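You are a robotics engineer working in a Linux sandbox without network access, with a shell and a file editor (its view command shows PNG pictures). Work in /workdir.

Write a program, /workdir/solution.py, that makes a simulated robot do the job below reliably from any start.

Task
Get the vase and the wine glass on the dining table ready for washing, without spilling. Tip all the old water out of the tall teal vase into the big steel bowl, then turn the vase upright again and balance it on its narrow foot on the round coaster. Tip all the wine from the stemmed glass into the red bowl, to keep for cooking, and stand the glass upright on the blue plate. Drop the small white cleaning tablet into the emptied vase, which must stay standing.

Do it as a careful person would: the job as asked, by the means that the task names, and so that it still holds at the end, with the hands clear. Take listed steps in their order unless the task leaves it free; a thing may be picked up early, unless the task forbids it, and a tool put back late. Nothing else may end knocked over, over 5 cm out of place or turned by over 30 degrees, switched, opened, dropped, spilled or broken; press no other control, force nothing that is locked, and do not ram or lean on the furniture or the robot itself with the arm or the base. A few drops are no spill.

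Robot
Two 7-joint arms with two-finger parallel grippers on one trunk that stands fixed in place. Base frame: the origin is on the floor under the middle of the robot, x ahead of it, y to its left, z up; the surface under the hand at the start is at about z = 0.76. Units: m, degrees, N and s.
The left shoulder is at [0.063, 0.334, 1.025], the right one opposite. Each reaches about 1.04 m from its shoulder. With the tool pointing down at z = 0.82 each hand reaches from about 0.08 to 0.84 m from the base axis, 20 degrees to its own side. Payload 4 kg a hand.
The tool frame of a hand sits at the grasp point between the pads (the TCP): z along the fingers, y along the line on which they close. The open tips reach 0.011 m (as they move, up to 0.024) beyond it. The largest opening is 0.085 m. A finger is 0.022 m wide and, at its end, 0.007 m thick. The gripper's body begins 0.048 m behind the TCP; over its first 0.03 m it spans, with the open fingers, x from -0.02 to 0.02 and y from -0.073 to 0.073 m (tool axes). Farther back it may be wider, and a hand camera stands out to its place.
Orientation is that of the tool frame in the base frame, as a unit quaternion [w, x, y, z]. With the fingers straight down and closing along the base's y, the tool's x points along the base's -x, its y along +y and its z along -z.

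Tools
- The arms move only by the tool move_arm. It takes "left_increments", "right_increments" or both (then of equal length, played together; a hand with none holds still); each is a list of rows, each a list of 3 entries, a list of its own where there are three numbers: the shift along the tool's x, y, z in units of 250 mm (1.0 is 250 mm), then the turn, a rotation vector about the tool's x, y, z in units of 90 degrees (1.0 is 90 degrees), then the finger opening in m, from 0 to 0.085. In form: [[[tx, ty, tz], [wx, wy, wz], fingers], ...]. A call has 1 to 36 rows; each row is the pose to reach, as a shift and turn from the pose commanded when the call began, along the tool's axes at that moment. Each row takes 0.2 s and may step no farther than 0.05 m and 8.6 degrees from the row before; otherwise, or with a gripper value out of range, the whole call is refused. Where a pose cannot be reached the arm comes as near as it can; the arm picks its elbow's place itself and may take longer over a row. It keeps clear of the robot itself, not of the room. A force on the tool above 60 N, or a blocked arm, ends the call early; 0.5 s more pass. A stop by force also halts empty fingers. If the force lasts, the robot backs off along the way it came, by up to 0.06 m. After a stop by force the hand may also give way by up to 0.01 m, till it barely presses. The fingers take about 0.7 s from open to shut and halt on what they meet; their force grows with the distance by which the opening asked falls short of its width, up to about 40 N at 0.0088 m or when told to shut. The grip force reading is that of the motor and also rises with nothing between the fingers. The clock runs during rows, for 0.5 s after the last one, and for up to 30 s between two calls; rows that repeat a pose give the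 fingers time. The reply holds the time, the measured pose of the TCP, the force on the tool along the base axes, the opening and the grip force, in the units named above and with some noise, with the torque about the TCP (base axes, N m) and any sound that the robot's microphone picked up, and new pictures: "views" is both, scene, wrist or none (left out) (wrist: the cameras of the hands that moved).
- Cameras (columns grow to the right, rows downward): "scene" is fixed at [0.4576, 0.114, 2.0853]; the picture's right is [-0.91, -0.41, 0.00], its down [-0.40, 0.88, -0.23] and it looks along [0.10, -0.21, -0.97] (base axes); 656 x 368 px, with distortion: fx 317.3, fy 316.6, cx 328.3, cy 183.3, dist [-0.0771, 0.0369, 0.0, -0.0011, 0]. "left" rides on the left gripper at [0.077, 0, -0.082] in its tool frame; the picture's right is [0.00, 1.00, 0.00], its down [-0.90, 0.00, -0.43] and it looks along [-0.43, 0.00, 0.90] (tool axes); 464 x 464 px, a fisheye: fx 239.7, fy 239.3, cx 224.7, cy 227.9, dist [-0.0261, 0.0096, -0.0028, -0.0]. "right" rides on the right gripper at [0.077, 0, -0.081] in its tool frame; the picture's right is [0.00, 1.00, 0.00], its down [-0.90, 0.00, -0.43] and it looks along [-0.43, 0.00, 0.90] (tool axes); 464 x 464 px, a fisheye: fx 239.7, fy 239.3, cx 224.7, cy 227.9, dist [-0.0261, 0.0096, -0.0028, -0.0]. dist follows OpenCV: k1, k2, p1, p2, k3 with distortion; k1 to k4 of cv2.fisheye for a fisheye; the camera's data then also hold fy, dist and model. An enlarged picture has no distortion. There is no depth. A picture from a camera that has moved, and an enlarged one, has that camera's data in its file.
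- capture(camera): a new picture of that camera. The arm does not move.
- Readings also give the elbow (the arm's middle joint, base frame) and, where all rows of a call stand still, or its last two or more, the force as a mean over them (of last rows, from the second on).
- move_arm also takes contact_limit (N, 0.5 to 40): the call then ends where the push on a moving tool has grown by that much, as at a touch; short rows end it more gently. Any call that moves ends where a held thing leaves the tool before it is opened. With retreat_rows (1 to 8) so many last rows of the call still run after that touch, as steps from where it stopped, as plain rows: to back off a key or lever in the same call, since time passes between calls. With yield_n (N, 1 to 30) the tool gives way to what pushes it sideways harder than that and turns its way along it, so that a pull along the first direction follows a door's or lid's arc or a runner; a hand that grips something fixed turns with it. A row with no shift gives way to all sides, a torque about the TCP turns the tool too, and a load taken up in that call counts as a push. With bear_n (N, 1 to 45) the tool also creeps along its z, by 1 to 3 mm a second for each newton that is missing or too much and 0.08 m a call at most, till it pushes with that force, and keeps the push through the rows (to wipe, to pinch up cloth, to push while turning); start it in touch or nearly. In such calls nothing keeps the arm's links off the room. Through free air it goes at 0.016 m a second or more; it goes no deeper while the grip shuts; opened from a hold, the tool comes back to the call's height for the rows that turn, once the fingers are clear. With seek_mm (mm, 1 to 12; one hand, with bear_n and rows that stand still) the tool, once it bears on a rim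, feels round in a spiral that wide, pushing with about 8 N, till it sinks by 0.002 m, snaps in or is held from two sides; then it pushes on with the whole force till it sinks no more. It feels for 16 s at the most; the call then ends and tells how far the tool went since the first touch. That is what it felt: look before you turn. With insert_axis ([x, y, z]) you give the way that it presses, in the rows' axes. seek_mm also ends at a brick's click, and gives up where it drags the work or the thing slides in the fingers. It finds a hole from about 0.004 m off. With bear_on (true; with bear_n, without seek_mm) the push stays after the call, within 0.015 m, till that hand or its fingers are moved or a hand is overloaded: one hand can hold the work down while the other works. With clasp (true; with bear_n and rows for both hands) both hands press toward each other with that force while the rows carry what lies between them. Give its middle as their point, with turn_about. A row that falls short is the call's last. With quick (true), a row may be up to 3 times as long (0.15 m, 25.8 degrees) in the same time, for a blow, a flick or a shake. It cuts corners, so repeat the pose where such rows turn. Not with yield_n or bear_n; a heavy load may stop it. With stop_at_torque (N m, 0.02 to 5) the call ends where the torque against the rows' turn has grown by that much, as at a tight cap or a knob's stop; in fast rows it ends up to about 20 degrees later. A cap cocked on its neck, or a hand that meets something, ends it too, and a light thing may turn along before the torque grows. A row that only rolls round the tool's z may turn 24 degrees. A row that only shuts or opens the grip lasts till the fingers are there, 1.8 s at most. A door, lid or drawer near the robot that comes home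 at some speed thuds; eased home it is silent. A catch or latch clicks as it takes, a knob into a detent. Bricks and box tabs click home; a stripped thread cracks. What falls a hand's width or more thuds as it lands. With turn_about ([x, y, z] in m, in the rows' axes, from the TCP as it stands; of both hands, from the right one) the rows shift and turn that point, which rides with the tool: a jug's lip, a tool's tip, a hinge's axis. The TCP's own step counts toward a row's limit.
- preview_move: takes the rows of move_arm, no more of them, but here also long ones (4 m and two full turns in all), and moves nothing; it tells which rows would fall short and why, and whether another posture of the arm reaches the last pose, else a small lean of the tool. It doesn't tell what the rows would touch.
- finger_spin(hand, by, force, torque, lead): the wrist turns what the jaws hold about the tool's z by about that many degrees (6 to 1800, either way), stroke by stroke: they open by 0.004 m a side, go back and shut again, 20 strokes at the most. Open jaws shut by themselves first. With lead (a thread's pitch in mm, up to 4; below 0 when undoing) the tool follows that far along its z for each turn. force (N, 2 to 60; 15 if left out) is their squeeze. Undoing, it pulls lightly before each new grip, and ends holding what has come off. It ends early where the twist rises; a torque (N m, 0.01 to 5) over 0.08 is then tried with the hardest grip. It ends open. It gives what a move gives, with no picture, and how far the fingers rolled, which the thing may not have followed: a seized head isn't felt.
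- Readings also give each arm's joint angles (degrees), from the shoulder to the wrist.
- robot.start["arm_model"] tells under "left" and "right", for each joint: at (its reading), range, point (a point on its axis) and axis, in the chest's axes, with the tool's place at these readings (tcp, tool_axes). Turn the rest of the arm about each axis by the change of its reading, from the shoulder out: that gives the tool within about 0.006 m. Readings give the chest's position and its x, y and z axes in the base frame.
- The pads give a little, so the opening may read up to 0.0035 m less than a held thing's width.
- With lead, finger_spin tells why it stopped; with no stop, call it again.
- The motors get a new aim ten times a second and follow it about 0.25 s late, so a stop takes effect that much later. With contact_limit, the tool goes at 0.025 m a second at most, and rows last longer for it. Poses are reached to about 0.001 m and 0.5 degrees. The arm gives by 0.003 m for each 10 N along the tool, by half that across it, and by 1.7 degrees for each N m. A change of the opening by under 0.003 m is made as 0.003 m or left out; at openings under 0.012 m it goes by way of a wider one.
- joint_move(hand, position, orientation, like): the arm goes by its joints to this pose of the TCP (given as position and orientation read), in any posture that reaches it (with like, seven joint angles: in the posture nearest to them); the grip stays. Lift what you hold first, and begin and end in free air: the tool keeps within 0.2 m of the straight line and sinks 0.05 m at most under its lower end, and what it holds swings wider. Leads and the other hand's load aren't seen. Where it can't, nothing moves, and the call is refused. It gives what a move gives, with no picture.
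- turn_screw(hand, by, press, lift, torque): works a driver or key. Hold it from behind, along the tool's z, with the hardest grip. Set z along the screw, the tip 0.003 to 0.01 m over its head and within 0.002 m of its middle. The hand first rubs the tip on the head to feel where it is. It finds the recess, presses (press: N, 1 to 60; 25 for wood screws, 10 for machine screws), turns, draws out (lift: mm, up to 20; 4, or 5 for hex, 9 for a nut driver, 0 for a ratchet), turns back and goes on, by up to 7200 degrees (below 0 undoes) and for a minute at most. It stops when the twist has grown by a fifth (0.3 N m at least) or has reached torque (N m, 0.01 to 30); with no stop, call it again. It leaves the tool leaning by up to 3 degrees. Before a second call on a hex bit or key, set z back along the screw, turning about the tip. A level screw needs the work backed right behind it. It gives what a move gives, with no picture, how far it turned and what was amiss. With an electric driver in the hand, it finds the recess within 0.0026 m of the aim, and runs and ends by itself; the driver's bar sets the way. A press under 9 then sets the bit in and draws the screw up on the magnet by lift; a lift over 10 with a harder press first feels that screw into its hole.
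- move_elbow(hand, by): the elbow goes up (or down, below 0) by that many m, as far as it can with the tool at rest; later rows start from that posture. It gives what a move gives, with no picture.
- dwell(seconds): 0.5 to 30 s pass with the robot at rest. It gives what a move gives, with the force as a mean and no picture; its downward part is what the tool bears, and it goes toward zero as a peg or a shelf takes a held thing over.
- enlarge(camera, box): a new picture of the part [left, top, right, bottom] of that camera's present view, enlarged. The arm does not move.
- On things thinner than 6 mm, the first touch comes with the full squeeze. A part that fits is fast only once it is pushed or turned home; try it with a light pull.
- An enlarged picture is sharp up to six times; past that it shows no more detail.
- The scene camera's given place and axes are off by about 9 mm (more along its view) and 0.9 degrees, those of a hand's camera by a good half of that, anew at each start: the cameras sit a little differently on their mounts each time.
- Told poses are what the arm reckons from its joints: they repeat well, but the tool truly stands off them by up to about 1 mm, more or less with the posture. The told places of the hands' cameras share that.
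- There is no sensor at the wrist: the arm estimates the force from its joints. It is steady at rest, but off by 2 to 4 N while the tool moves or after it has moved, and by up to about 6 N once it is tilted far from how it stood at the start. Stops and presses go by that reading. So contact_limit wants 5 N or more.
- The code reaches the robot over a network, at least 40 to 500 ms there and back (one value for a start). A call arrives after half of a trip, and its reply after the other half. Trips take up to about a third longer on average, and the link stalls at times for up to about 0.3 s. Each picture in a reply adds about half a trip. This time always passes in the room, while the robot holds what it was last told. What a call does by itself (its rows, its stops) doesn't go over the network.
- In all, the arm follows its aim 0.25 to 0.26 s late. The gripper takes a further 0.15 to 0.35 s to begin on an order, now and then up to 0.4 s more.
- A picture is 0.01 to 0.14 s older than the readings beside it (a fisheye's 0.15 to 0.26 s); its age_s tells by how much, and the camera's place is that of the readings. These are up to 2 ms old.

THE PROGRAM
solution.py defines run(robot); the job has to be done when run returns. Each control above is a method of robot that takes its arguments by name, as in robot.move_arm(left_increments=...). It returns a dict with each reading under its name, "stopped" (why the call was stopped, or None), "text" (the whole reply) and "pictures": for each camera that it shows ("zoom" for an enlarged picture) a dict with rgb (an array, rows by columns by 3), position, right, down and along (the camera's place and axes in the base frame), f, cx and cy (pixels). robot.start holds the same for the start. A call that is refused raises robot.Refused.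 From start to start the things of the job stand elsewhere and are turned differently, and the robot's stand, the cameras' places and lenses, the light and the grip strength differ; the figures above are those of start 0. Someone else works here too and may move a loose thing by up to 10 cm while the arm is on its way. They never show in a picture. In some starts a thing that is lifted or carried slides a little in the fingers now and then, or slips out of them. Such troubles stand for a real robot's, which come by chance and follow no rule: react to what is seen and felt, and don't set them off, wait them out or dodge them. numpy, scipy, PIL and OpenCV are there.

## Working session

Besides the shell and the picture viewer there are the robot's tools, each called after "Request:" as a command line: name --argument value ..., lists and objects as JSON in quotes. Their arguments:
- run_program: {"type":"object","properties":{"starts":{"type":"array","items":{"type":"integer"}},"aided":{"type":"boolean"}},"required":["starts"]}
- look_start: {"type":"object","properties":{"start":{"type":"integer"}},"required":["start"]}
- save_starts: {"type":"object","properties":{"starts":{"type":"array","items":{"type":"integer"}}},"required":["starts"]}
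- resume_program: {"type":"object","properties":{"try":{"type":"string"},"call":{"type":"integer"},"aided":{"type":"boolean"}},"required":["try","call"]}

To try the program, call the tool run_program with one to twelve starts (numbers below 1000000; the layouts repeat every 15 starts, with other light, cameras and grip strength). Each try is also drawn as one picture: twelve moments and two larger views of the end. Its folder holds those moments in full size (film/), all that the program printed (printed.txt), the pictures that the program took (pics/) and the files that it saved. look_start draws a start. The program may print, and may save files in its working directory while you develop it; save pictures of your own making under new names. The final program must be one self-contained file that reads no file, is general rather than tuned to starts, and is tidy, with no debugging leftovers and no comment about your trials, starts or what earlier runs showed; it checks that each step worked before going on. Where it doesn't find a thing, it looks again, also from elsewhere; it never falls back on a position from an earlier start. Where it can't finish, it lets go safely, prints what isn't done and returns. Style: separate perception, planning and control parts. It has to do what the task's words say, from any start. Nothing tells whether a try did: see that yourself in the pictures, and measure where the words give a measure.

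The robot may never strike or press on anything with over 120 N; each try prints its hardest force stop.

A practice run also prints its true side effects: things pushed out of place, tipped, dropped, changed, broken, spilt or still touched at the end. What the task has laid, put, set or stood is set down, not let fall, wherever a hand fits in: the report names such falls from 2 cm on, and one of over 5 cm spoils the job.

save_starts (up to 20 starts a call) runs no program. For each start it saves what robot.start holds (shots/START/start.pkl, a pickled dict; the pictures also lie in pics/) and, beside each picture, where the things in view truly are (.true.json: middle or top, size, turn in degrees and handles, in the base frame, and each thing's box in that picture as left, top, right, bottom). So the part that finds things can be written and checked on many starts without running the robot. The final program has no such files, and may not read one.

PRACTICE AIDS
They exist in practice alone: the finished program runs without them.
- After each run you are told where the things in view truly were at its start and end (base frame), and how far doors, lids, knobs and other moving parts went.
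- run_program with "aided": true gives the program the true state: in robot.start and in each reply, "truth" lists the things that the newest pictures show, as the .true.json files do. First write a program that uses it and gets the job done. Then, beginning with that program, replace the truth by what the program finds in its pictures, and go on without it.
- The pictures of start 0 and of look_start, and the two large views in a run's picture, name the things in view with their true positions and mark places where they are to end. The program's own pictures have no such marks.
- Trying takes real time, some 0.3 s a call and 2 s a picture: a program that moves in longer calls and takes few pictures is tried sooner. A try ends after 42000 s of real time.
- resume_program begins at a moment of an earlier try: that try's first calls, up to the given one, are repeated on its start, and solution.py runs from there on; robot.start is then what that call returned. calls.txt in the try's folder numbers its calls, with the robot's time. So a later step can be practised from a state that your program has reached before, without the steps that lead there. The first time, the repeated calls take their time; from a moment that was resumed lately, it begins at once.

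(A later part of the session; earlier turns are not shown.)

```bash
cd /workdir && cat src/d_plan.py
```

```text
# Upright cylinders (x, y, radius, top): the table, the robot's mast, and the borders of the
# working area, beyond which chairs and other things stand.
SURROUNDINGS = [(0.7, 0, 5.0, TABLE_Z), (-0.08, 0, 0.05, 2.0),
                (5.96, 0, 5.0, 1.05), (0.8, 1.64, 1.0, 1.0), (0.8, -1.82, 1.0, 1.0)]
STANDOFF = 0.085
BACK_OFF = 0.065
HOVER = 0.06
TRAVEL_Z = TABLE_Z + 0.42
CEILING_Z = 1.64
SUPPORT_HEIGHT = 0.06
FINGER_HALF_WIDTH = 0.011
TIP_REACH = 0.023
HELPER_BACK = shift(-0.03, 0, -0.08)
SHORTLIST = 8


@dataclass(frozen=True)
class Chore:
    """How a vessel is held and emptied, and where it ends."""
    vessel: Shape
    bowl: Shape
    stand: Shape
    grip_height: float
    grip_depth: float
    squeeze: float
    pitches: tuple
    full_tilt: float
    two_handed: bool
    leeway: float


WATER = Chore(VASE, STEEL_BOWL, COASTER, grip_height=0.274, grip_depth=0.002,
              squeeze=0.02, pitches=(0,), full_tilt=120, two_handed=True, leeway=0.012)
WINE = Chore(GLASS, RED_BOWL, PLATE, grip_height=0.121, grip_depth=0.0,
             squeeze=0.007, pitches=(0, 14), full_tilt=125, two_handed=False, leeway=0.025)


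class Hold:
    """A hand on a vessel: tool is its pose in a frame under the foot, with x up along the axis."""

    def __init__(self, hand, chore, pitch):
        self.hand, self.chore = hand, chore
        self.tool = shift(chore.grip_height, 0, chore.grip_depth) @ turn("y", -pitch)

    @property
    def load(self):
        """Spheres in the tool frame that cover the vessel."""
        return place_spheres(np.linalg.inv(self.tool), vessel_spheres(self.chore.vessel))


@dataclass
class Pour:
    """A vessel's poses at a series of tilts, and the hands' poses in the vessel's frame."""
    tilts: np.ndarray
    vessel: np.ndarray
    tools: dict

    def start(self, hand):
        return self.vessel[0] @ self.tools[hand]

    def tilt_at(self, hand, pose):
        return self.tilts[np.argmin([pose_gap(pose, step)[1] for step in self.vessel @ self.tools[hand]])]

    def paths(self, first, last):
        """The hands' paths from one tilt to another."""
        i, j = (np.argmin(abs(self.tilts - tilt)) for tilt in (first, last))
        steps = np.linspace(i, j, max(2, abs(i - j) + 1)).round().astype(int)
        return {hand: self.vessel[steps] @ tool for hand, tool in self.tools.items()}


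@dataclass
class Carry:
    """A loaded hand's path, the joint angles at its end, and its merit with what is to follow."""
    path: np.ndarray
    joints: np.ndarray
    merit: float


def vessel_spheres(shape):
    """Rings of points on a vessel's wall, in its own frame."""
    height, angle = grid(np.linspace(0, shape.height, 6), np.radians(np.arange(0, 360, 45)))
    radius = shape.radius(height)
    return np.column_stack([height, radius * np.cos(angle), radius * np.sin(angle),
                            np.full(len(height), 0.004)])


def offsets(spheres, cylinders):
    """How far each sphere's centre is outside each cylinder's wall, and above its top."""
    beside = np.linalg.norm(spheres[..., None, :2] - cylinders[:, :2], axis=-1) - cylinders[:, 2]
    return beside, spheres[..., None, 2] - cylinders[:, 3]


def clearance(spheres, cylinders):
    beside, above = offsets(spheres, cylinders)
    distance = np.where((beside > 0) & (above > 0), np.hypot(beside, above), np.maximum(beside, above))
    return (distance - spheres[..., None, 3]).min((-1, -2))


def rise_needed(spheres, cylinders, gap):
    """How far the spheres must be raised together to pass over the cylinders by that gap."""
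    beside, above = offsets(spheres, cylinders)
    room = (spheres[..., None, 3] + gap) ** 2 - np.maximum(beside, 0) ** 2
    return np.where(room > 0, np.sqrt(abs(room)) - above, -np.inf).max((-1, -2))


def separation(a, b):
    distance = np.linalg.norm(a[..., :, None, :3] - b[..., None, :, :3], axis=-1)
    return (distance - a[..., :, None, 3] - b[..., None, :, 3]).min((-1, -2))


def merit(joint_margin, free_space, arms_apart=1.0):
    """Above 0 where a motion is possible; about 1 where it is comfortable in every respect."""
    terms = np.broadcast_arrays((joint_margin - 3) / 17, free_space / 0.04, (arms_apart - 0.01) / 0.05)
    return np.tanh(np.min(terms, 0) * 1.5) + 0.05 * np.tanh(np.array(terms) / 2).mean(0) - 0.05


def best_carry(carries, sequels):
    """The carry that is best together with the merit of its sequel, and its index."""
    merits = np.array([[carry.merit for carry in carries], sequels])
    merits = 0.8 * merits.min(0) + 0.2 * merits.mean(0)
    best = np.argmax(merits)
    return Carry(carries[best].path, carries[best].joints, merits[best]), best


def straight(start, goal, steps):
    return np.array([blend(start, goal, share) for share in np.linspace(0, 1, steps)])


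def at_height(pose, z):
    return shift(0, 0, z - pose[..., 2, 3]) @ pose


def rest_pose(hand):
    """Where a hand waits: out of the other's way, with a clear view of the table."""
    return heading(0.42, 0.45 * outward(hand) - 0.04, TABLE_Z + 0.53, -25 * outward(hand), 52)


class Planner:
    """Chooses poses and paths from the places of the things and the arms' joint angles."""

    def __init__(self, start, places, joints):
        self.arms = {hand: Kinematics(start, hand) for hand in HANDS}
        self.places = places
        self.joints = joints

    def obstacles(self, without=None):
        things = [(*place[:2, 3], shape.widest, place[2, 3] + shape.height + 0.004)
                  for shape, place in self.places.items() if shape is not without]
        pedestals = [(*arm.shoulder[:2], 0.05, arm.shoulder[2]) for arm in self.arms.values()]
        return np.array(things + pedestals + SURROUNDINGS)

    def rate(self, hand, track, without, fingers=OPEN_FINGERS, parts=slice(None)):
        """The merit of each of a batch of joint tracks, while the other arm is at rest."""
        arm, idle = self.arms[hand], self.arms[other(hand)]
        spheres = arm.spheres(track, fingers)
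        apart = separation(spheres, idle.spheres(idle.posture(rest_pose(other(hand)), 1), OPEN_FINGERS))
        room = clearance(spheres[..., parts, :], self.obstacles(without))
        return merit(arm.margin(track).min(-1), room.min(-1), apart.min(-1))

    def rate_poses(self, hand, poses, without, bend=-1, fingers=OPEN_FINGERS):
        return self.rate(hand, self.arms[hand].posture(poses, bend), without, fingers)

    def above(self, hand, pose, bend):
        """Joint angles, well within their limits, that put the hand high over a pose."""
        arm = self.arms[hand]
        raised = at_height(pose, max(pose[2, 3], TRAVEL_Z))
        joints = arm.posture(raised, bend)
        if arm.margin(joints) > 5:
            joints = arm.follow(joints, raised[None, None])[0, 0]
        joints[3] = max(joints[3], 25)
        joints[5] = bend * max(abs(joints[5]), 15)
        return np.clip(joints, arm.low + 5, arm.high - 5)

    def joint_route(self, hand, goal):
        """Postures to pass through to the goal, clear of the things and of the other arm."""
        arm, start = self.arms[hand], self.joints(hand)
        swing, lean, elbow = grid((0, -20, 20), (0, -10, -20, -30, 10), (0, 15, 30, -15))
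        detours = np.zeros((len(lean), 7))
        detours[:, [0, 1, 3]] = np.column_stack([swing, lean, elbow])
        shares = np.linspace(0, 1, 21)[1:-1, None]
        tracks = start + (goal - start) * shares + detours[:, None] * (1 - abs(2 * shares - 1))
        spheres = arm.spheres(tracks, OPEN_FINGERS)
        idle = self.arms[other(hand)].spheres(self.joints(other(hand)), OPEN_FINGERS)
        room = np.min([clearance(spheres, self.obstacles()), separation(spheres, idle),
                       CEILING_Z + 0.05 - (spheres[..., 2] + spheres[..., 3]).max(-1)], (0, 2))
        middles = (start + goal) / 2 + detours
        room[(middles[:, 3] > arm.high[3] - 5) | (middles[:, 3] < 20)] = -1
        best = np.argmax(np.minimum(room, 0.05) - 1e-4 * abs(detours).sum(1))
        return [middles[best], goal] if detours[best].any() else [goal]

    def carries(self, hold, joints, goals):
        """For each goal, the best way there: up, round the shoulder over the things, and down."""
        arm, vessel = self.arms[hold.hand], hold.chore.vessel
        start, shoulder = arm.forward(joints)[0], shift(*arm.shoulder)
        bulge, lift = grid((0, 0.08, 0.16, -0.08), (0, 0.08, 0.16))
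        shares = np.linspace(0, 1, 21)
        bulges = shift(np.outer(bulge, np.sin(np.pi * shares)))
        arcs = []
        for goal in goals:
            wrists = np.linalg.inv(shoulder) @ [start, goal] @ shift(z=-WRIST_BACK)
            swings = np.degrees(np.arctan2(wrists[:, 1, 3], wrists[:, 0, 3]))
            local = [blend(*turn("z", -swings) @ wrists, share) for share in shares]
            arc = shoulder @ turn("z", np.linspace(*swings, len(shares))) @ bulges @ local
            arcs.append(at_height(arc @ shift(z=WRIST_BACK), max(start[2, 3], goal[2, 3])))
        spheres = hand_spheres(np.array(arcs), np.vstack([OPEN_FINGERS, hold.load]))
        rise = np.maximum(0, rise_needed(spheres, self.obstacles(vessel), 0.03).max(-1)) + lift
        arcs = shift(z=rise)[:, :, None] @ arcs
        paths = np.array([[np.concatenate([straight(start, arc[0], 5), arc, straight(arc[-1], goal, 5)])
                           for arc in variants] for goal, variants in zip(goals, arcs)])
        tracks = arm.follow(joints, np.concatenate(paths), rounds=2).reshape(*paths.shape[:3], 7)
        merits = self.rate(hold.hand, tracks, vessel, parts=LINKS) - 0.3 * abs(bulge) - 0.8 * rise
        return [Carry(paths[i, j], tracks[i, j, -1], merits[i, j] + 0.3) for i, j in enumerate(merits.argmax(1))]

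    def side_poses(self, hold, place, stand_back):
        """Tool poses on the vessel standing at a place, best first, with their merits."""
        poses = heading(*place[:3, 3], np.arange(-140, 141, 5)) @ hold.tool
        back = poses @ shift(z=-stand_back)
        stages = np.stack([poses, back, shift(z=0.12) @ poses, shift(z=0.06) @ back], 1)
        merits = self.rate_poses(hold.hand, stages, hold.chore.vessel)
        order = np.argsort(-merits)
        return poses[order], merits[order]

    def approach(self, hold):
        """Poses that lead from above, by way of the vessel's side, to the grip."""
        vessel = hold.chore.vessel
        grip = self.side_poses(hold, self.places[vessel], STANDOFF)[0][0]
        stages = grip @ shift(z=np.array([-STANDOFF, -0.05, 0, 0]))
        return [at_height(stages[0], self.places[vessel][2, 3] + vessel.height + 0.07), *stages]

    def on_stand(self, chore):
        return self.places[chore.stand] @ shift(z=chore.stand.floor)

    def free_spot(self, vessel, near):
        """The nearest place on the table with room for the vessel."""
        x, y = grid(np.arange(0.38, 0.76, 0.02), np.arange(-0.5, 0.4, 0.02))
        spots = np.column_stack([x, y, np.full((len(x), 2), (TABLE_Z, vessel.widest))])
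        cylinders = self.obstacles(vessel)
        room = clearance(spots[:, None], cylinders[cylinders[:, 3] > TABLE_Z])
        best = np.argmax(10 * np.minimum(room, 0.06) - np.hypot(x - near[0, 3], y - near[1, 3]))
        return shift(x[best], y[best], TABLE_Z)

    def lookouts(self, hand, place, bend):
        """Poses from which a free hand's camera sees a place, each from another side."""
        yaw, dip = grid(np.arange(-120, 121, 40), (55, 75, 95))
        poses = (heading(*place[:3, 3], yaw, dip) @ shift(z=-0.46 / np.sin(np.radians(dip)))
                 @ turn("y", 15))
        arm, busy = self.arms[hand], self.arms[other(hand)]
        joints = arm.posture(poses, bend)
        spheres = arm.spheres(joints, OPEN_FINGERS)
        merits = merit(arm.margin(joints), clearance(spheres, self.obstacles()),
                       separation(spheres, busy.spheres(self.joints(other(hand)), OPEN_FINGERS)) - 0.03)
        sides = np.arange(0, len(poses), 3) + merits.reshape(-1, 3).argmax(1)
        return [poses[i] for i in sorted(sides, key=lambda i: -merits[i])[:3] if merits[i] > 0.2]

    def choose_hold(self, chore, emptied):
        """The hand and the slant of the grip that suit all the steps which are still to come."""
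        def worth(hold):
            grips, grip_merits = self.side_poses(hold, self.places[chore.vessel], STANDOFF)
            joints, merits = self.arms[hold.hand].posture(grips[0], -1), [grip_merits[0]]
            if not emptied:
                carry = self.pour(hold, joints)[0]
                joints, merits = carry.joints, merits + [carry.merit]
            merits.append(self.carry_over(hold, joints, self.on_stand(chore)).merit)
            return min(merits) + 0.1 * sum(merits)
        return max((Hold(hand, chore, pitch) for hand in HANDS for pitch in chore.pitches), key=worth)

    def carry_over(self, hold, joints, place):
        """The way that brings the vessel a little above the place where it is to stand."""
        poses = self.side_poses(hold, place, BACK_OFF)[0][:SHORTLIST]
        carries = self.carries(hold, joints, shift(z=HOVER) @ poses)
        endings = np.stack([poses, poses @ shift(z=-BACK_OFF)], 1)
        tracks = self.arms[hold.hand].follow([carry.joints for carry in carries], endings)
        return best_carry(carries, self.rate(hold.hand, tracks, hold.chore.vessel))[0]

    def pour_poses(self, hold, tilts, yaw, side, short, skew):
        """The vessel tipping sideways over the bowl, as low as it can, and the hands on it.

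        One hand turns the vessel about its lip. A heavy vessel turns about the other hand's shut
        fingers instead, which lie across under its body and bear most of its weight.
        """
        chore, vessel = hold.chore, hold.chore.vessel
        tools = {hold.hand: hold.tool @ shift(np.zeros_like(side))}
        pivot_height, pivot_out = vessel.height, vessel.rim
        if chore.two_handed:
            pivot_height, pivot_out = SUPPORT_HEIGHT, vessel.radius(SUPPORT_HEIGHT) + FINGER_HALF_WIDTH
            tools[other(hold.hand)] = (shift(pivot_height, side * pivot_out) @ turn("y", 180 - skew)
                                       @ turn("z", -90 * side) @ shift(z=0.001))
        pivot = (heading(*self.places[chore.bowl][:2, 3], 0, yaw)
                 @ shift(y=-side * (vessel.height - pivot_height + short)))
        poses = (pivot[:, None] @ turn("z", side[:, None] * tilts)
                 @ shift(-pivot_height, -side * pivot_out)[:, None])
        spheres = [place_spheres(poses, vessel_spheres(vessel))]
        for hand, tool in tools.items():
            fingers = OPEN_FINGERS if hand == hold.hand else SHUT_FINGERS
            spheres.append(hand_spheres(poses @ tool[:, None], fingers))
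        heights = rise_needed(np.concatenate(spheres, -2), self.obstacles(vessel), 0.022)
        if chore.two_handed:
            waiting = hand_spheres(poses[:, 0] @ tools[other(hold.hand)] @ HELPER_BACK, SHUT_FINGERS)
            heights[:, 0] = np.maximum(heights[:, 0], rise_needed(waiting, self.obstacles(vessel), 0.025))
        return poses, heights, tools

    def rate_pours(self, hold, options, joints=None):
        """The merits of ways of pouring: easy on the arms, and low over the bowl."""
        chore, tilts = hold.chore, np.linspace(0, hold.chore.full_tilt, 7)
        poses, heights, tools = self.pour_poses(hold, tilts, *options)
        poses = shift(z=heights) @ poses
        arm, paths = self.arms[hold.hand], poses @ hold.tool
        track = arm.follow(arm.posture(paths[:, 0], -1) if joints is None else joints, paths)
        if chore.two_handed:
            helper, paths = self.arms[other(hold.hand)], poses @ tools[other(hold.hand)][:, None]
            paths = np.concatenate([paths[:, :1] @ HELPER_BACK, paths], 1)
            helping = helper.follow(helper.posture(paths[:, 0], -1), paths)
            bodies = arm.spheres(track, OPEN_FINGERS), helper.spheres(helping[:, 1:], SHUT_FINGERS)
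            links = np.concatenate([body[..., LINKS, :] for body in bodies], -2)
            merits = merit(np.minimum(arm.margin(track).min(1), helper.margin(helping).min(1)),
                           clearance(links, self.obstacles(chore.vessel)).min(1), separation(*bodies).min(1))
        else:
            merits = self.rate(hold.hand, track, chore.vessel, parts=LINKS)
        mouth = (poses[:, -3:] @ shift(chore.vessel.height))[..., 2, 3].mean(1)
        fall = mouth - TABLE_Z - chore.bowl.height
        return np.where(merits > 0, merits * np.exp(-3 * (fall - 0.08) - options[2]), merits)

    def pour(self, hold, joints):
        """The best way of pouring, and the way to its beginning."""
        chore = hold.chore
        short, skews = np.array([0.2, 0.35]) * chore.bowl.rim, (-12, 0, 12) if chore.two_handed else (0,)
        options = np.array(grid(np.arange(-120, 121, 10), (1, -1), short, skews))
        options = options[:, np.argsort(-self.rate_pours(hold, options))[:SHORTLIST]]
        tilts = np.linspace(0, chore.full_tilt, 61)
        poses, heights, tools = self.pour_poses(hold, tilts, *options)
        heights = ndimage.gaussian_filter1d(ndimage.maximum_filter1d(heights, 7), 2.5, mode="nearest")
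        poses = shift(z=heights) @ poses
        carries = self.carries(hold, joints, poses[:, 0] @ hold.tool)
        carry, best = best_carry(carries, self.rate_pours(hold, options, [carry.joints for carry in carries]))
        return carry, Pour(tilts, poses[best], {hand: tool[best] for hand, tool in tools.items()})

    def tablet_approach(self):
        """The hand for the tablet, poses that lead to the grip, and the width between the pads."""
        quarter, pitch = grid(np.arange(4), (90, 80, 70, 60, 50))
        tips = 0.003 + FINGER_HALF_WIDTH * np.cos(np.radians(pitch))
        grips = self.places[TABLET] @ heading(0, 0, tips, 90 * quarter, pitch) @ shift(z=-TIP_REACH)
        stages = grips[:, None] @ shift(z=np.array([-0.08, -0.03, 0, 0]))
        checked = np.concatenate([stages, shift(z=np.array([0.08, 0.16])) @ stages[:, :1]], 1)
        options = []
        for hand in HANDS:
            merits = self.rate_poses(hand, checked, TABLET, 1, NO_FINGERS)
            merits *= np.where(merits > 0, 1 - (90 - pitch) / 200 - 0.08 * (quarter % 2), 1)
            best = np.argmax(merits)
            options.append((min(merits[best], self.tablet_drop(hand)[1]),
                            hand, stages[best], TABLET_SIZE[1 - quarter[best] % 2]))
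        return max(options, key=lambda option: option[0])[1:]

    def tablet_drop(self, hand):
        """Poses that bring the fingertips just over the vase's mouth, and their merit."""
        yaw, pitch = grid(np.arange(-90, 91, 15), (90, 75, 60, 45, 30))
        tips = VASE.height + 0.01 + 0.015 * np.cos(np.radians(pitch))
        poses = self.places[VASE] @ heading(0, 0, tips, yaw, pitch) @ shift(z=0.004 - TIP_REACH)
        stages = shift(z=np.array([0.07, 0, 0])) @ poses[:, None]
        merits = self.rate_poses(hand, stages, None, 1, NO_FINGERS)
        best = np.argmax(merits - (90 - pitch) / 300 - abs(yaw) / 2000)
        return stages[best], merits[best]
```

```bash
cd /workdir && cat src/c_kin.py src/e_rig.py
```

```text
# ======================================================================================
# Planning
# ======================================================================================

# Spheres (x, y, z, radius) in the tool frame that cover the wrist, the gripper and its camera.
HAND_SPHERES = np.array([
    (0, 0, -0.31, 0.052), (0, 0, -0.26, 0.045), (0, 0, -0.21, 0.043), (0, 0, -0.16, 0.043),
    (0, 0, -0.115, 0.043), (-0.035, 0, -0.098, 0.027), (0.08, 0, -0.095, 0.022),
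    (0.06, 0.028, -0.148, 0.028), (0.06, -0.028, -0.148, 0.028), (0, 0, -0.072, 0.027),
    (0, 0.048, -0.068, 0.027), (0, -0.048, -0.068, 0.027)])
NO_FINGERS = np.zeros((0, 4))
SHUT_FINGERS = np.array([(0, 0, 0.01, 0.016), (0, 0, -0.025, 0.027)])
OPEN_FINGERS = np.array([(0, side * y, z, radius) for side in (1, -1)
                         for y, z, radius in ((0.048, -0.002, 0.016), (0.056, -0.035, 0.021))])
# Those of an arm's spheres that cover the upper arm and the forearm.
LINKS = slice(9)
# Degrees that the last joint gains at its limit because the elbow then swings along.
ELBOW_RELIEF = np.array([0, 0, 0, 0, 0, 0, 7])


class Kinematics:
    """One arm, whose joints turn about z, y, z, y, z, y, z when it stands straight up."""

    def __init__(self, start, hand):
        model = start["arm_model"][hand]
        frame = shift(*start["chest position"])
        frame[:3, :3] = np.transpose(start["chest axes"])
        points, self.signs = [], []
        for reading, point, axis in zip(model["at"], model["point"], model["axis"]):
            points.append(transform(frame, [point])[0])
            self.signs.append(np.sign(sum(frame[:3, :3] @ axis)))
            undo = np.eye(4)
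            undo[:3, :3] = Rotation.from_rotvec(-reading * np.array(axis), degrees=True).as_matrix()
            frame = frame @ shift(*point) @ undo @ shift(*-np.array(point))
        tool = shift(*model["tcp"])
        tool[:3, :3] = Rotation.from_matrix(np.transpose(model["tool_axes"])).as_matrix()
        self.tool = shift(*-points[-1]) @ frame @ tool
        self.links = np.diff(points, axis=0, prepend=np.zeros((1, 3)))
        self.shoulder = np.append(points[0][:2], points[1][2])
        self.upper_arm, self.forearm = points[3][2] - points[1][2], points[5][2] - points[3][2]
        self.low, self.high = np.transpose(model["range"])

    def forward(self, joints):
        """The tool's pose, and each joint's place and axis, for joint angles (..., 7)."""
        frame, points, axes = np.eye(4), [], []
        for i, name in enumerate("zyzyzyz"):
            frame = frame @ shift(*self.links[i]) @ turn(name, self.signs[i] * joints[..., i])
            points.append(frame[..., :3, 3])
            axes.append(self.signs[i] * frame[..., :3, "xyz".index(name)])
        return frame @ self.tool, np.stack(points, -2), np.stack(axes, -2)

    def posture(self, poses, bend):
        """Rough joint angles with the elbow on top and the wrist bent up (-1) or down (1)."""
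        wrist = poses[..., :3, 3] - WRIST_BACK * poses[..., :3, 2] - self.shoulder
        a, b, span = self.upper_arm, self.forearm, np.linalg.norm(wrist, axis=-1)
        elbow = np.arccos(np.clip((span ** 2 - a * a - b * b) / (2 * a * b), -1, 1))
        lean = np.arccos(wrist[..., 2] / span) - np.arctan2(b * np.sin(elbow), a + b * np.cos(elbow))
        swing = np.arctan2(wrist[..., 1], wrist[..., 0])
        forearm = turn("y", -np.degrees(lean + elbow)) @ turn("z", -np.degrees(swing))
        rest = (forearm @ poses)[..., :3, :3] @ self.tool[:3, :3].T
        angles = (swing, lean, np.zeros_like(lean), elbow,
                  np.arctan2(bend * rest[..., 1, 2], bend * rest[..., 0, 2]),
                  bend * np.arccos(np.clip(rest[..., 2, 2], -1, 1)),
                  np.arctan2(bend * rest[..., 2, 1], -bend * rest[..., 2, 0]))
        return np.degrees(np.stack(angles, -1)) * self.signs

    def follow(self, joints, paths, rounds=4):
        """The joint angles along paths (n, steps, 4, 4), each joint moving as little as it can."""
        joints = np.broadcast_to(joints, (len(paths), 7))
        track = []
        for goal in np.swapaxes(paths, 0, 1):
            for _ in range(rounds):
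                pose, points, axes = self.forward(joints)
                twist = np.cross(pose[:, :3, :3], goal[:, :3, :3], axis=1).sum(-1) / 2
                error = np.hstack([goal[:, :3, 3] - pose[:, :3, 3], twist])[..., None]
                effect = np.concatenate([np.cross(axes, pose[:, None, :3, 3] - points), axes], -1)
                normal = np.swapaxes(effect, 1, 2) @ effect + 1e-4 * np.eye(6)
                step = np.degrees(effect @ np.linalg.solve(normal, error))[..., 0]
                joints = joints + step / np.maximum(1, abs(step).max(1, keepdims=True) / 15)
            track.append(joints)
        return np.stack(track, 1)

    def margin(self, joints):
        """Degrees to the nearest joint limit, to a stretched elbow or to a straight wrist."""
        to_limit = (np.minimum(joints - self.low, self.high - joints) + ELBOW_RELIEF).min(-1)
        return np.minimum(to_limit, np.minimum(joints[..., 3] - 20, abs(joints[..., 5]) - 5))

    def spheres(self, joints, fingers):
        """Spheres that cover the arm from the middle of the upper arm to the fingertips."""
        pose, points, _ = self.forward(joints)
        shoulder, elbow, wrist = (points[..., i, None, :] for i in (1, 3, 5))
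        centres = np.concatenate([
            shoulder + (elbow - shoulder) * np.linspace(0.4, 1, 5)[:, None],
            elbow + (wrist - elbow) * np.linspace(0.2, 0.8, 4)[:, None]], -2)
        links = np.concatenate([centres, np.full(centres.shape[:-1] + (1,), 0.055)], -1)
        return np.concatenate([links, hand_spheres(pose, fingers)], -2)


def place_spheres(poses, spheres):
    centres = transform(poses, spheres[:, :3])
    return np.concatenate([centres, np.broadcast_to(spheres[:, 3:], centres.shape[:-1] + (1,))], -1)


def hand_spheres(poses, fingers):
    return place_spheres(poses, np.vstack([HAND_SPHERES, fingers]))


# ======================================================================================
# Control
# ======================================================================================

# Speeds as (metres, degrees) per row.
FREE = (0.035, 7.0)
CARRY = (0.02, 4.0)
CAREFUL = (0.008, 2.0)
FEEL = (0.002, 1.0)
MAX_ROWS = 36
DRY_TILT = 50
TRIES = 5


class Lost(Failed):
    """The held thing has left the fingers."""


class Refused(Failed):
    """The robot would not begin a move."""


class Stopped(Failed):
    """A move has ended early, on a touch."""


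class Rig:
    """The robot's calls in terms of poses, and its latest readings."""

    def __init__(self, robot):
        self.robot = robot
        self.readings = robot.start
        self.fingers = {hand: OPEN for hand in HANDS}

    def read(self, hand, name):
        return np.array(self.readings[f"{hand}_{name}"])

    def joints(self, hand):
        return self.read(hand, "joint angles")

    def pose(self, hand):
        pose = shift(*self.read(hand, "position"))
        pose[:3, :3] = Rotation.from_quat(np.roll(self.read(hand, "orientation"), -1)).as_matrix()
        return pose

    def twist(self, hand):
        """The torque on the tool about the line of its fingers."""
        return self.read(hand, "wrist_torque") @ self.pose(hand)[:3, 2]

    def call(self, name, **arguments):
        """Makes a call that moves or waits, and raises if it did not run to its end."""
        try:
            self.readings = getattr(self.robot, name)(**arguments)
        except self.robot.Refused as refusal:
            raise Refused(f"{name} was refused: {refusal}") from refusal
        stopped = self.readings["stopped"]
        if stopped:
            raise (Lost if "left the tool" in stopped else Stopped)(stopped)

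    def wait(self, seconds):
        self.call("dwell", seconds=seconds)

    def send(self, steps, **options):
        """Plays rows; steps holds each hand's poses relative to its present aim."""
        for hand, poses in steps.items():
            options[f"{hand}_increments"] = [
                [(pose[:3, 3] / 0.25).tolist(), (rotation_between(np.eye(4), pose) / 90).tolist(),
                 self.fingers[hand]] for pose in poses]
        self.call("move_arm", **options)

    def follow(self, paths, speed, **options):
        """Moves one hand, or both in step, along paths that begin where the hands are."""
        gaps = [[pose_gap(a, b) for a, b in zip(path, path[1:])] for path in paths.values()]
        clock = np.append(0, np.cumsum((np.array(gaps) / speed).max((0, 2)) + 1e-6))

        def pose_at(path, moment):
            index = min(np.interp(moment, clock, np.arange(len(clock))), len(clock) - 1 - 1e-9)
            return blend(path[int(index)], path[int(index) + 1], index % 1)

        marks = np.linspace(0, clock[-1], 2 + int(clock[-1] / (MAX_ROWS - 4)))
        for begin, end in zip(marks, marks[1:]):
            count = np.arange(1, np.ceil(end - begin) + 4)
            paces = np.minimum(np.minimum(count, count[::-1]), 4)
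            moments = begin + (end - begin) * np.cumsum(paces) / paces.sum()
            self.send({hand: np.linalg.inv(pose_at(path, begin)) @ [pose_at(path, m) for m in moments]
                       for hand, path in paths.items()}, **options)
            for hand, path in paths.items():
                distance, angle = pose_gap(self.pose(hand), pose_at(path, end))
                if distance > 0.015 or angle > 5:
                    raise Failed(f"the {hand} hand fell short by {distance:.3f} m and {angle:.0f} degrees")

    def move(self, hand, goal, speed, **options):
        self.follow({hand: [self.pose(hand), goal]}, speed, **options)

    def feel(self, hand, goal):
        """Moves slowly towards the goal until the hand pushes on something; tells whether it did."""
        try:
            self.move(hand, goal, FEEL, contact_limit=6)
        except Stopped:
            return True
        return False

    def grip(self, hand, opening):
        """Sets the fingers, waits until they rest, and returns their opening."""
        self.fingers[hand] = float(opening)
        self.send({hand: [np.eye(4)] * 3})
        return float(self.read(hand, "opening"))

    def swing(self, hand, arm, goal, splits=3):
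        """Goes to a posture by the joints; a swing that the robot refuses is made in pieces."""
        start, pose = self.joints(hand), arm.forward(goal)[0]
        orientation = np.roll(Rotation.from_matrix(pose[:3, :3]).as_quat(), 1)
        try:
            self.call("joint_move", hand=hand, position=pose[:3, 3].tolist(),
                      orientation=orientation.tolist(), like=goal.tolist())
        except Refused:
            if splits:
                self.swing(hand, arm, (start + goal) / 2, splits - 1)
                self.swing(hand, arm, goal, splits - 1)
            else:
                self.follow({hand: arm.forward(np.linspace(start, goal, 6))[0]}, FREE)
```

```bash
cd /workdir && cat dev/load.py dev/log.py dev/build.sh dev/e8.py dev/calcheck.py dev/tr.sh dev/mk.sh; cat dev/mock.py
```

```text
import sys, os, glob, json, pickle, time
sys.path.insert(0,'/workdir/dev')
for f in ('a_common','b_perception','c_kin','d_plan','e_rig'): exec(compile(open(f'/workdir/src/{f}.py').read(),f'/workdir/src/{f}.py','exec'))
from lay import layout
np.set_printoptions(precision=3,suppress=True,linewidth=200)
NAMES={'tall vase':VASE,'steel mixing bowl':STEEL_BOWL,'coaster':COASTER,'wine glass':GLASS,'popcorn bowl':RED_BOWL,'waffle plate':PLATE,'dishwasher tablet':TABLET}
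def save(fn,im): cv2.imwrite(fn,np.nan_to_num(im).clip(0,255).astype(np.uint8)[...,::-1] if im.ndim==3 else np.nan_to_num(im).clip(0,255).astype(np.uint8))
BYNAME={s.name:s for s in THINGS}
def load(run,cal=True):
    L=pickle.load(open(glob.glob(f'/workdir/runs/*{run}/log.pkl')[-1],'rb')); eyes=Eyes(None); mounts=eyes.mounts; vs=[]
    for i,v in enumerate(L['views']):
        v['picture']['rgb']=cv2.imdecode(v['picture']['rgb'],1); w=View(v['camera'],v['picture'],mounts); w.truth=v['truth']; w.readings=v['readings']; w.index=i; vs.append(w)
    fn=f'/workdir/dev/cache/{run}.pkl'
    if cal and os.path.exists(fn): mounts.update(pickle.load(open(fn,'rb')))
    elif cal:
        eyes.calibrate([vs[i] for i in [c for c in L['calls'] if c[0]=='calibrate'][0][2]]); pickle.dump(mounts,open(fn,'wb'))
    return vs,L['calls'],eyes
def sheet(fn,ims,cols,size=None,labels=None):
    out=[]
    for i,im in enumerate(ims):
        im=np.nan_to_num(im).clip(0,255).astype(np.uint8)
        if im.ndim==2: im=np.dstack([im]*3)
        if size:
            s=size/max(im.shape[:2]); im=cv2.resize(im,None,fx=s,fy=s,interpolation=cv2.INTER_AREA if s<1 else cv2.INTER_CUBIC)[:size,:size]; im=np.pad(im,((0,size-im.shape[0]),(0,size-im.shape[1]),(0,0)))
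        im=np.ascontiguousarray(im)
        if labels is not None:
            cv2.putText(im,str(labels[i]),(2,12),0,.42,(0,0,0),3); cv2.putText(im,str(labels[i]),(2,12),0,.42,(255,255,0),1)
        out.append(im)
    out+=[out[0]*0]*(-len(out)%cols); save(fn,np.vstack([np.hstack(out[i:i+cols]) for i in range(0,len(out),cols)]))
RUNS=[d.split('/')[-2] for d in sorted(glob.glob('/workdir/runs/*/log.pkl')) if d.split('/')[-2]>'014']
def true_pose(v,shape):
    t=v.truth[shape.name]; return shift(*t['centre'][:2],t['foot_top_z'][0])@turn('z',t['yaw'] if shape is TABLET else 0)
def tool_pose(v):
    r=v.readings; T=shift(*r[v.camera+'_position']); T[:3,:3]=Rotation.from_quat(np.roll(r[v.camera+'_orientation'],-1)).as_matrix(); return T


# ---- development only: logging, and the truth in place of perception when USE_TRUTH ----
import pickle, traceback
NAMES={'tall vase':VASE,'steel mixing bowl':STEEL_BOWL,'coaster':COASTER,'wine glass':GLASS,'popcorn bowl':RED_BOWL,'waffle plate':PLATE,'dishwasher tablet':TABLET}
LOG={'views':[],'calls':[]}
def run(robot):
    np.set_printoptions(precision=3,suppress=True,linewidth=200)
    state={'truth':{},'job':None}; trace=open('trace.txt','w')
    def say(*a): print(*a,file=trace); trace.flush()
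    def absorb(reply):
        for t in reply.get('truth') or []:
            if t['name'] in NAMES:
                sh=NAMES[t['name']]; old=state['truth'].get(sh.name); state['truth'][sh.name]=t; j=state['job']
                held=j and ((j.hold and j.hold.chore.vessel is sh) or (sh is TABLET and (j.tablet_in_hand or j.tablet_dropped)))
                if old and not held and np.linalg.norm(np.subtract(old['centre'],t['centre']))>.006:
                    m=f"TRUTH MOVED {sh.name} {old['centre']} -> {t['centre']} tilt {t['tilt']} at {j.rig.readings['time']}"; print(m); say(m)
    views_of=Eyes.views_of
    def logged_views(self,reply):
        absorb(reply); vs=views_of(self,reply); j=state['job']; r=j.rig.readings if j else robot.start
        for v in vs:
            v.index=len(LOG['views']); LOG['views'].append(dict(camera=v.camera,picture=v.picture,truth=dict(state['truth']),readings={k:x for k,x in r.items() if k not in('pictures','text','truth')}))
        return vs
    Eyes.views_of=logged_views
    real={n:getattr(Eyes,n,None) for n in ('find','track','calibrate')}
    def true_pose(shape):
        t=state['truth'].get(shape.name)
        return t and shift(*t['centre'][:2],t['foot_top_z'][0])@turn('z',t['yaw'] if shape is TABLET else 0)
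    def find(self,shape,views,places,*a,**k):
        tp=true_pose(shape); before={s.name:p for s,p in places.items()}
        r=tp if USE_TRUTH else real['find'](self,shape,views,places,*a,**k)
        LOG['calls'].append(('find',shape.name,[v.index for v in views],before,r))
        say('   find',shape.name,[v.index for v in views],None if r is None else r[:3,3],'' if r is None or tp is None else f'err {((r-tp)[:3,3]*1000).round(1)}')
        return r
    def track(self,shape,views,guess,*a,**k):
        r=guess if USE_TRUTH else real['track'](self,shape,views,guess,*a,**k)
        LOG['calls'].append(('track',shape.name,[v.index for v in views],guess,r)); t=state['truth'].get(shape.name)
        say('   track',shape.name,[v.index for v in views],None if r is None else np.round(pose_gap(guess,r),4),'' if r is None or not t else f"err {(((r@shift(z=shape.height/2))[:3,3]-t['centre'])*1000).round(1)}")
        return r
    def calibrate(self,views):
        LOG['calls'].append(('calibrate',None,[v.index for v in views],None,None))
        if not USE_TRUTH: real['calibrate'](self,views); say('mounts',self.mounts)
    Eyes.find,Eyes.track,Eyes.calibrate=find,track,calibrate
    call=Rig.call
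    def logged_call(self,name,**k):
        try: call(self,name,**k)
        except Failed as e: say('  !!',name,e); raise
        finally:
            absorb(self.readings); j=state['job']
            where='>'.join(f.name for f in traceback.extract_stack() if f.name in vars(Job) and f.name not in('run','attempt'))
            hs=[h for h in HANDS if k.get('hand')==h or h+'_increments' in k]
            m=f"{self.readings['time']:.1f} {where} {name} "+' '.join(f"{h} {self.pose(h)[:3,3]} J{self.joints(h).round().astype(int)} op {self.read(h,'opening')} {self.read(h,'grasp_force')} F{self.read(h,'force')}" for h in hs)
            if j.hold:
                T=self.pose(j.hold.hand); t=state['truth'].get(j.hold.chore.vessel.name); m+=f' twist {self.twist(j.hold.hand):.2f}'
                if t: m+=f" | tilt {t['tilt']} in hand {np.round(T[:3,:3].T@(t['centre']-T[:3,3])*1000)}"
            say(m)
    Rig.call=logged_call
    try:
        state['job']=job=Job(robot); job.run()
    finally:
        LOG['start']={k:v for k,v in robot.start.items() if k!='pictures'}
        for v in LOG['views']:
            v['picture']=dict(v['picture']); v['picture']['rgb']=cv2.imencode('.png',np.asarray(v['picture']['rgb'],np.uint8))[1]
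        pickle.dump(LOG,open('log.pkl','wb'))
#!/bin/bash
# usage: dev/build.sh [job file]   (default: the real job)
cd /workdir
P=src/b_perception.py; [ -f $P ] || P=
cat src/a_common.py $P src/c_kin.py src/d_plan.py src/e_rig.py ${@:-src/f_job.py} > solution.py

def run(robot):
    np.set_printoptions(precision=3,suppress=True,linewidth=200)
    rig=Rig(robot); h='right'; rig.fingers[h]=.069
    def sh(tag):
        t=[t for t in rig.readings['truth'] if t['name']=='wine glass'][0]; T=rig.pose(h)
        print(tag,rig.readings['time'],T[:3,3],'tilt',t['tilt'],t['centre'],t['foot_top_z'],'op',rig.read(h,'opening'),rig.read(h,'grasp_force'),'F',rig.read(h,'force'))
    sh(0)
    for i in range(12):
        try: rig.send({h:[np.linalg.inv(rig.pose(h))@shift(z=.007)@rig.pose(h)]})
        except Failed as e: print(e)
        sh(i)
exec(open('/workdir/dev/load.py').read())
for run in (sys.argv[1:] or RUNS):
    vs,calls,eyes=load(run,False); t0=time.time(); V=[vs[i] for i in calls[0][2]]; eyes.calibrate(V); t=time.time()-t0
    G=[grain(v) for v in V]; st={}
    for (a,f),(b,s) in itertools.combinations(zip(V,G),2):
        p=match_grain(f,s,4); st.setdefault(''.join(sorted(a.camera[0]+b.camera[0])),[]).extend(np.linalg.norm(p[:,0]-p[:,1],axis=1)*1000)
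    print(run,f'{t:.1f}s',*[f"{c[0]} {(m[:3,3]*1000).round(1)} {rotation_between(np.eye(4),m).round(2)}" for c,m in eyes.mounts.items()])
    print('     ',*[f'{k} {len(v)} {np.median(v) if len(v) else 0:.2f}' for k,v in sorted(st.items())])
#!/bin/bash
# dev/tr.sh run t0 t1 : compact trace
grep -v '^   ' /workdir/runs/*$1/trace.txt | awk -v a=${2:-0} -v b=${3:-9999} '{ if ($1+0>0) t=$1+0; if (t>=a && t<=b) print }' | sed -E 's/do_chore>//; s/move_arm//; s/^([0-9.]+) [a-z_>]*>([a-z_]+) /\1 \2 /; s/J\[[^]]*\]//g; s/; the commanded.*//; s/  */ /g; s/\. / /g' | cut -c1-${W:-200}
#!/bin/bash
export OMP_NUM_THREADS=1 OPENBLAS_NUM_THREADS=1; cd /workdir; m=$(( ($1+$2)/2 ))
(python3 dev/mock.py $1 $m $3 > /tmp/a.txt 2>&1 & python3 dev/mock.py $m $2 $3 > /tmp/b.txt 2>&1; wait); cat /tmp/a.txt /tmp/b.txt | sed "s/'tablet off 0.00.'//" | cut -c1-${W:-420}
"""Kinematic mock: python3 dev/mock.py first last [mode]; mode 0 = real layouts, 1 = things jittered, 2 = + moved on the way"""
exec(open('/workdir/dev/load.py').read())
exec(compile(open('/workdir/src/f_job.py').read(),'/workdir/src/f_job.py','exec'))
import traceback
def free(P,sh,xy,gap=.02):
    if not(.35<xy[0]<.92 and -.62<xy[1]<.42): return False
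    return all(np.linalg.norm(P[o][:2,3]-xy)>o.widest+sh.widest+gap for o in P if o is not sh)
class Mock:
    class Refused(Exception): pass
    def __init__(s,seed,mode):
        th,st=layout(seed%20,globals()); s.rng=np.random.default_rng(seed)
        s.P={k:shift(*v,TABLE_Z) for k,v in th.items()}; s.P[TABLET]=s.P[TABLET]@turn('z',s.rng.uniform(0,180))
        if mode:
            for sh in s.P: s.jitter(sh,.05)
        s.move_at=s.rng.uniform(10,200,3) if mode>1 else []
        s.arms={h:Kinematics(st,h) for h in HANDS}; s.q={h:np.array(st[h+'_joint angles'],float) for h in HANDS}
        s.op={h:OPEN for h in HANDS}; s.held={}; s.t=0; s.worst={}; s.notes=[]; s.pics=0; s.calls=0; s.twist=0; s.falls={}
        s.start=dict(st); s.start.update(s.reply()); s.start['pictures']={}
    def jitter(s,sh,r):
        for _ in range(50):
            a=s.rng.uniform(0,7); d=s.rng.uniform(r/2,r)*np.array([np.cos(a),np.sin(a)])
            if free(s.P,sh,s.P[sh][:2,3]+d): s.P[sh]=shift(*d)@s.P[sh]; return True
    def reply(s):
        r={'stopped':None,'time':s.t}; s.calls+=1
        for h in HANDS:
            T=s.arms[h].forward(s.q[h])[0]
            r.update({h+'_position':T[:3,3],h+'_orientation':np.roll(Rotation.from_matrix(T[:3,:3]).as_quat(),1),h+'_joint angles':s.q[h],h+'_opening':s.op[h],h+'_grasp_force':20. if h in s.held else 0,h+'_force':np.array([0,0,-9. if h in s.held and s.held[h][0] is VASE else 0]),h+'_wrist_torque':np.zeros(3)})
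            if h in s.held and s.held[h][0] is VASE:
                l=np.linalg.inv(s.P[VASE])@s.arms[other(h)].forward(s.q[other(h)])[0]
                r[h+'_wrist_torque']=T[:3,2]*max(0,VASE.radius(l[2,3])+.011-np.hypot(*l[:2,3]))*70
        return r
    def where(s): return '>'.join(f.name for f in traceback.extract_stack() if f.name in vars(Job) and f.name not in('run','attempt','do_chore'))
    def note(s,key,v,w):
        if v<s.worst.get(key,(9,))[0]: s.worst[key]=(round(float(v),3),w,round(s.t))
    def step(s,w):
        sp={}
        for h in HANDS:
            T=s.arms[h].forward(s.q[h])[0]; o=s.op[h]/2
            tip=.011+.013*(1-(s.op[h]/OPEN)**2)
            fing=np.array([(x,sg*(o+y),z,r) for sg in(1,-1) for x in(-.007,.007) for y,z,r in((.004,tip-.004,.004),(.005,tip-.02,.005),(.012,tip-.045,.01))])
            sp[h]=s.arms[h].spheres(s.q[h],fing)
            if h in s.held: s.P[s.held[h][0]]=T@s.held[h][1]
            s.note('ceil',CEILING_Z+.04-(sp[h][:,2]+sp[h][:,3]).max(),w)
            s.note('room',clearance(sp[h][:-12],np.array(SURROUNDINGS[:2]+[(1.08,0,.11,1.04)]+SURROUNDINGS[3:])),w)
        s.note('arms',separation(sp['left'],sp['right']),w)
        held={v[0]:h for h,v in s.held.items()}
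        def dist(sh,pts):
            l=transform(np.linalg.inv(s.P[sh]),pts[:,:3]); hh=np.linspace(0,sh.height,30); r=np.hypot(l[:,0],l[:,1])
            d=np.hypot(np.maximum(r[:,None]-sh.radius(hh),0),l[:,2:3]-hh).min(1); return (d-pts[:,3]).min()
        for sh in s.P:
            for h in HANDS:
                if held.get(sh)==h: continue
                target=('close_in' in w or 'let_go' in w or 'empty' in w or 'pick' in w or 'tablet' in w) and sh in(VASE,GLASS,TABLET)
                if not ((sh is VASE and ('lay_fingers' in w or 'tip_out' in w or w.endswith('empty'))and sh in held) or (sh in(VASE,GLASS) and ('let_go' in w or 'pick_up' in w) and np.linalg.norm(s.arms[h].forward(s.q[h])[0][:2,3]-s.P[sh][:2,3])<.03)): s.note('thing',dist(sh,sp[h][:-12] if target else sp[h]),w+' '+h+' '+sh.name)
            for v in held:
                if v is not sh and v is not TABLET and not('set_down' in w and sh in(COASTER,PLATE)):
                    s.note('load',dist(sh,place_spheres(s.P[v]@heading(0,0,0,0),vessel_spheres(v))),w+' '+v.name+' '+sh.name)
        for ch in (WATER,WINE):
            T=s.P[ch.vessel]; tilt=np.degrees(np.arccos(np.clip(T[2,2],-1,1)))
            if 65<tilt:
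                dn=np.array([0,0,-1.])+T[:3,2]*T[2,2]; lip=(T@shift(z=ch.vessel.height))[:3,3]+dn/np.linalg.norm(dn)*ch.vessel.rim
                s.falls.setdefault(ch.vessel.name,[]).append((tilt,lip[2]-TABLE_Z-ch.bowl.height,np.linalg.norm(lip[:2]-s.P[ch.bowl][:2,3])))
        for i,t in enumerate(s.move_at):
            if s.t>t:
                s.move_at[i]=1e9; sh=THINGS[s.rng.integers(7)]
                if sh not in held and free(s.P,sh,s.P[sh][:2,3],0) and 'tip_out' not in w:
                    old=s.P[sh]; s.jitter(sh,.1)
                    if min(dist(sh,sp[h]) for h in HANDS)<.05: s.P[sh]=old
                    else: s.notes.append(f'moved {sh.name} in {w}')
    def move_arm(s,left_increments=None,right_increments=None,contact_limit=None,**k):
        rows={h:r for h,r in zip(HANDS,(left_increments,right_increments)) if r}; w=s.where()
        T0={h:s.arms[h].forward(s.q[h])[0] for h in rows}; n=len(next(iter(rows.values()))); assert 1<=n<=36
        G={}
        for h,r in rows.items():
            G[h]=[T0[h]]
            for t,v,f in r:
                D=shift(*np.array(t)*.25); D[:3,:3]=Rotation.from_rotvec(np.array(v)*90,degrees=True).as_matrix(); G[h].append(T0[h]@D)
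                d,a=pose_gap(G[h][-2],G[h][-1]); assert d<=.05 and a<=8.6 and 0<=f<=OPEN,(d,a,f,w)
        stop=None
        for i in range(n):
            dt=.2; short=False
            for h in rows:
                A=s.arms[h]; q=A.follow(s.q[h],G[h][i+1][None,None],6)[0,0]
                if (np.minimum(q-A.low,A.high-q)+ELBOW_RELIEF).min()<0 or pose_gap(A.forward(q)[0],G[h][i+1])[0]>.003:
                    s.notes.append(f'SHORT {h} {w} {q.round()}'); short=True
                else: s.q[h]=q
                if contact_limit: dt=max(dt,pose_gap(G[h][i],G[h][i+1])[0]/.025)
                f=rows[h][i][2]; T=G[h][i+1]
                if h not in s.held:
                    s.op[h]=f
                    for sh,hh,wd in ((VASE,.274,.078),(GLASS,.121,.074),(TABLET,.026,.026)):
                        if sh in s.P and np.linalg.norm((s.P[sh]@shift(z=hh)-T)[:3,3])<.022 and sh not in [v[0] for v in s.held.values()]:
                            if sh is TABLET and abs(T[:3,1]@s.P[sh][:3,0])>.7: wd=.036
                            if f<wd: s.held[h]=(sh,np.linalg.inv(T)@s.P[sh],wd); s.op[h]=wd
                elif f>s.held[h][2]:
                    sh=s.held.pop(h)[0]; s.op[h]=f
                    if sh is TABLET: s.notes.append(f'tablet off {np.linalg.norm((s.P[sh]-s.P[VASE])[:2,3]):.3f}'); del s.P[sh]
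            s.t+=dt; s.step(w)
            for h in rows:
                if contact_limit and h in s.held and s.held[h][0] is not TABLET:
                    T=s.P[s.held[h][0]]; fl=max([0]+[o.floor for o in (COASTER,PLATE) if np.linalg.norm((s.P[o]-T)[:2,3])<.05])
                    if T[2,3]<TABLE_Z+fl: stop='force'
            if short or stop: break
        s.t+=.9; r=s.reply(); r['stopped']=stop; return r
    def joint_move(s,hand,position,orientation,like):
        A=s.arms[hand]; tr=np.linspace(s.q[hand],like,15); p=A.forward(tr)[0][:,:3,3]; w=s.where()
        line=np.linspace(p[0],p[-1],50)
        if np.linalg.norm(p[:,None]-line,axis=-1).min(1).max()>.2 or p[:,2].min()<min(p[0,2],p[-1,2])-.05: raise s.Refused('no way')
        assert (np.minimum(tr[-1]-A.low,A.high-tr[-1])+ELBOW_RELIEF).min()>=0,(tr[-1],w)
        for q in tr: s.q[hand]=q; s.t+=(1.5+abs(tr[-1]-tr[0]).max()/22)/15; s.step(w)
        return s.reply()
    def dwell(s,seconds): s.t+=seconds+.3; return s.reply()
class MockEyes:
    def __init__(s,robot): s.robot=robot
    def views_of(s,r): return []
    def capture(s,c): s.robot.pics+=len(c); s.robot.t+=.4*len(c); return []
    def calibrate(s,v): pass
    def find(s,shape,views,places,*a,**k):
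        T=s.robot.P.get(shape)
        return T if T is None or shape is TABLET else shift(*T[:3,3])
    def track(s,shape,views,guess,*a,**k): return guess
    def sees_tablet_in(s,*a): return TABLET not in s.robot.P
Eyes=MockEyes
if __name__=='__main__':
    mode=int(sys.argv[3]) if len(sys.argv)>3 else 0
    for seed in range(int(sys.argv[1]),int(sys.argv[2])):
        m=Mock(seed,mode); t0=time.time()
        try: run(m)
        except Exception: traceback.print_exc()
        fl={k:np.array(v) for k,v in m.falls.items()}
        print(seed,f't {m.t:.0f} calls {m.calls} pics {m.pics} cpu {time.time()-t0:.0f}',*[f"{k[:4]} tilt {v[:,0].max():.0f} h {v[:,1].max():.2f}/{v[v[:,0]>80,1].max():.2f}/{v[v[:,0]>95,1].max():.2f} off {v[:,2].max():.3f}" for k,v in fl.items()],{k:v for k,v in m.worst.items() if v[0]<.012},m.notes,flush=True)
```

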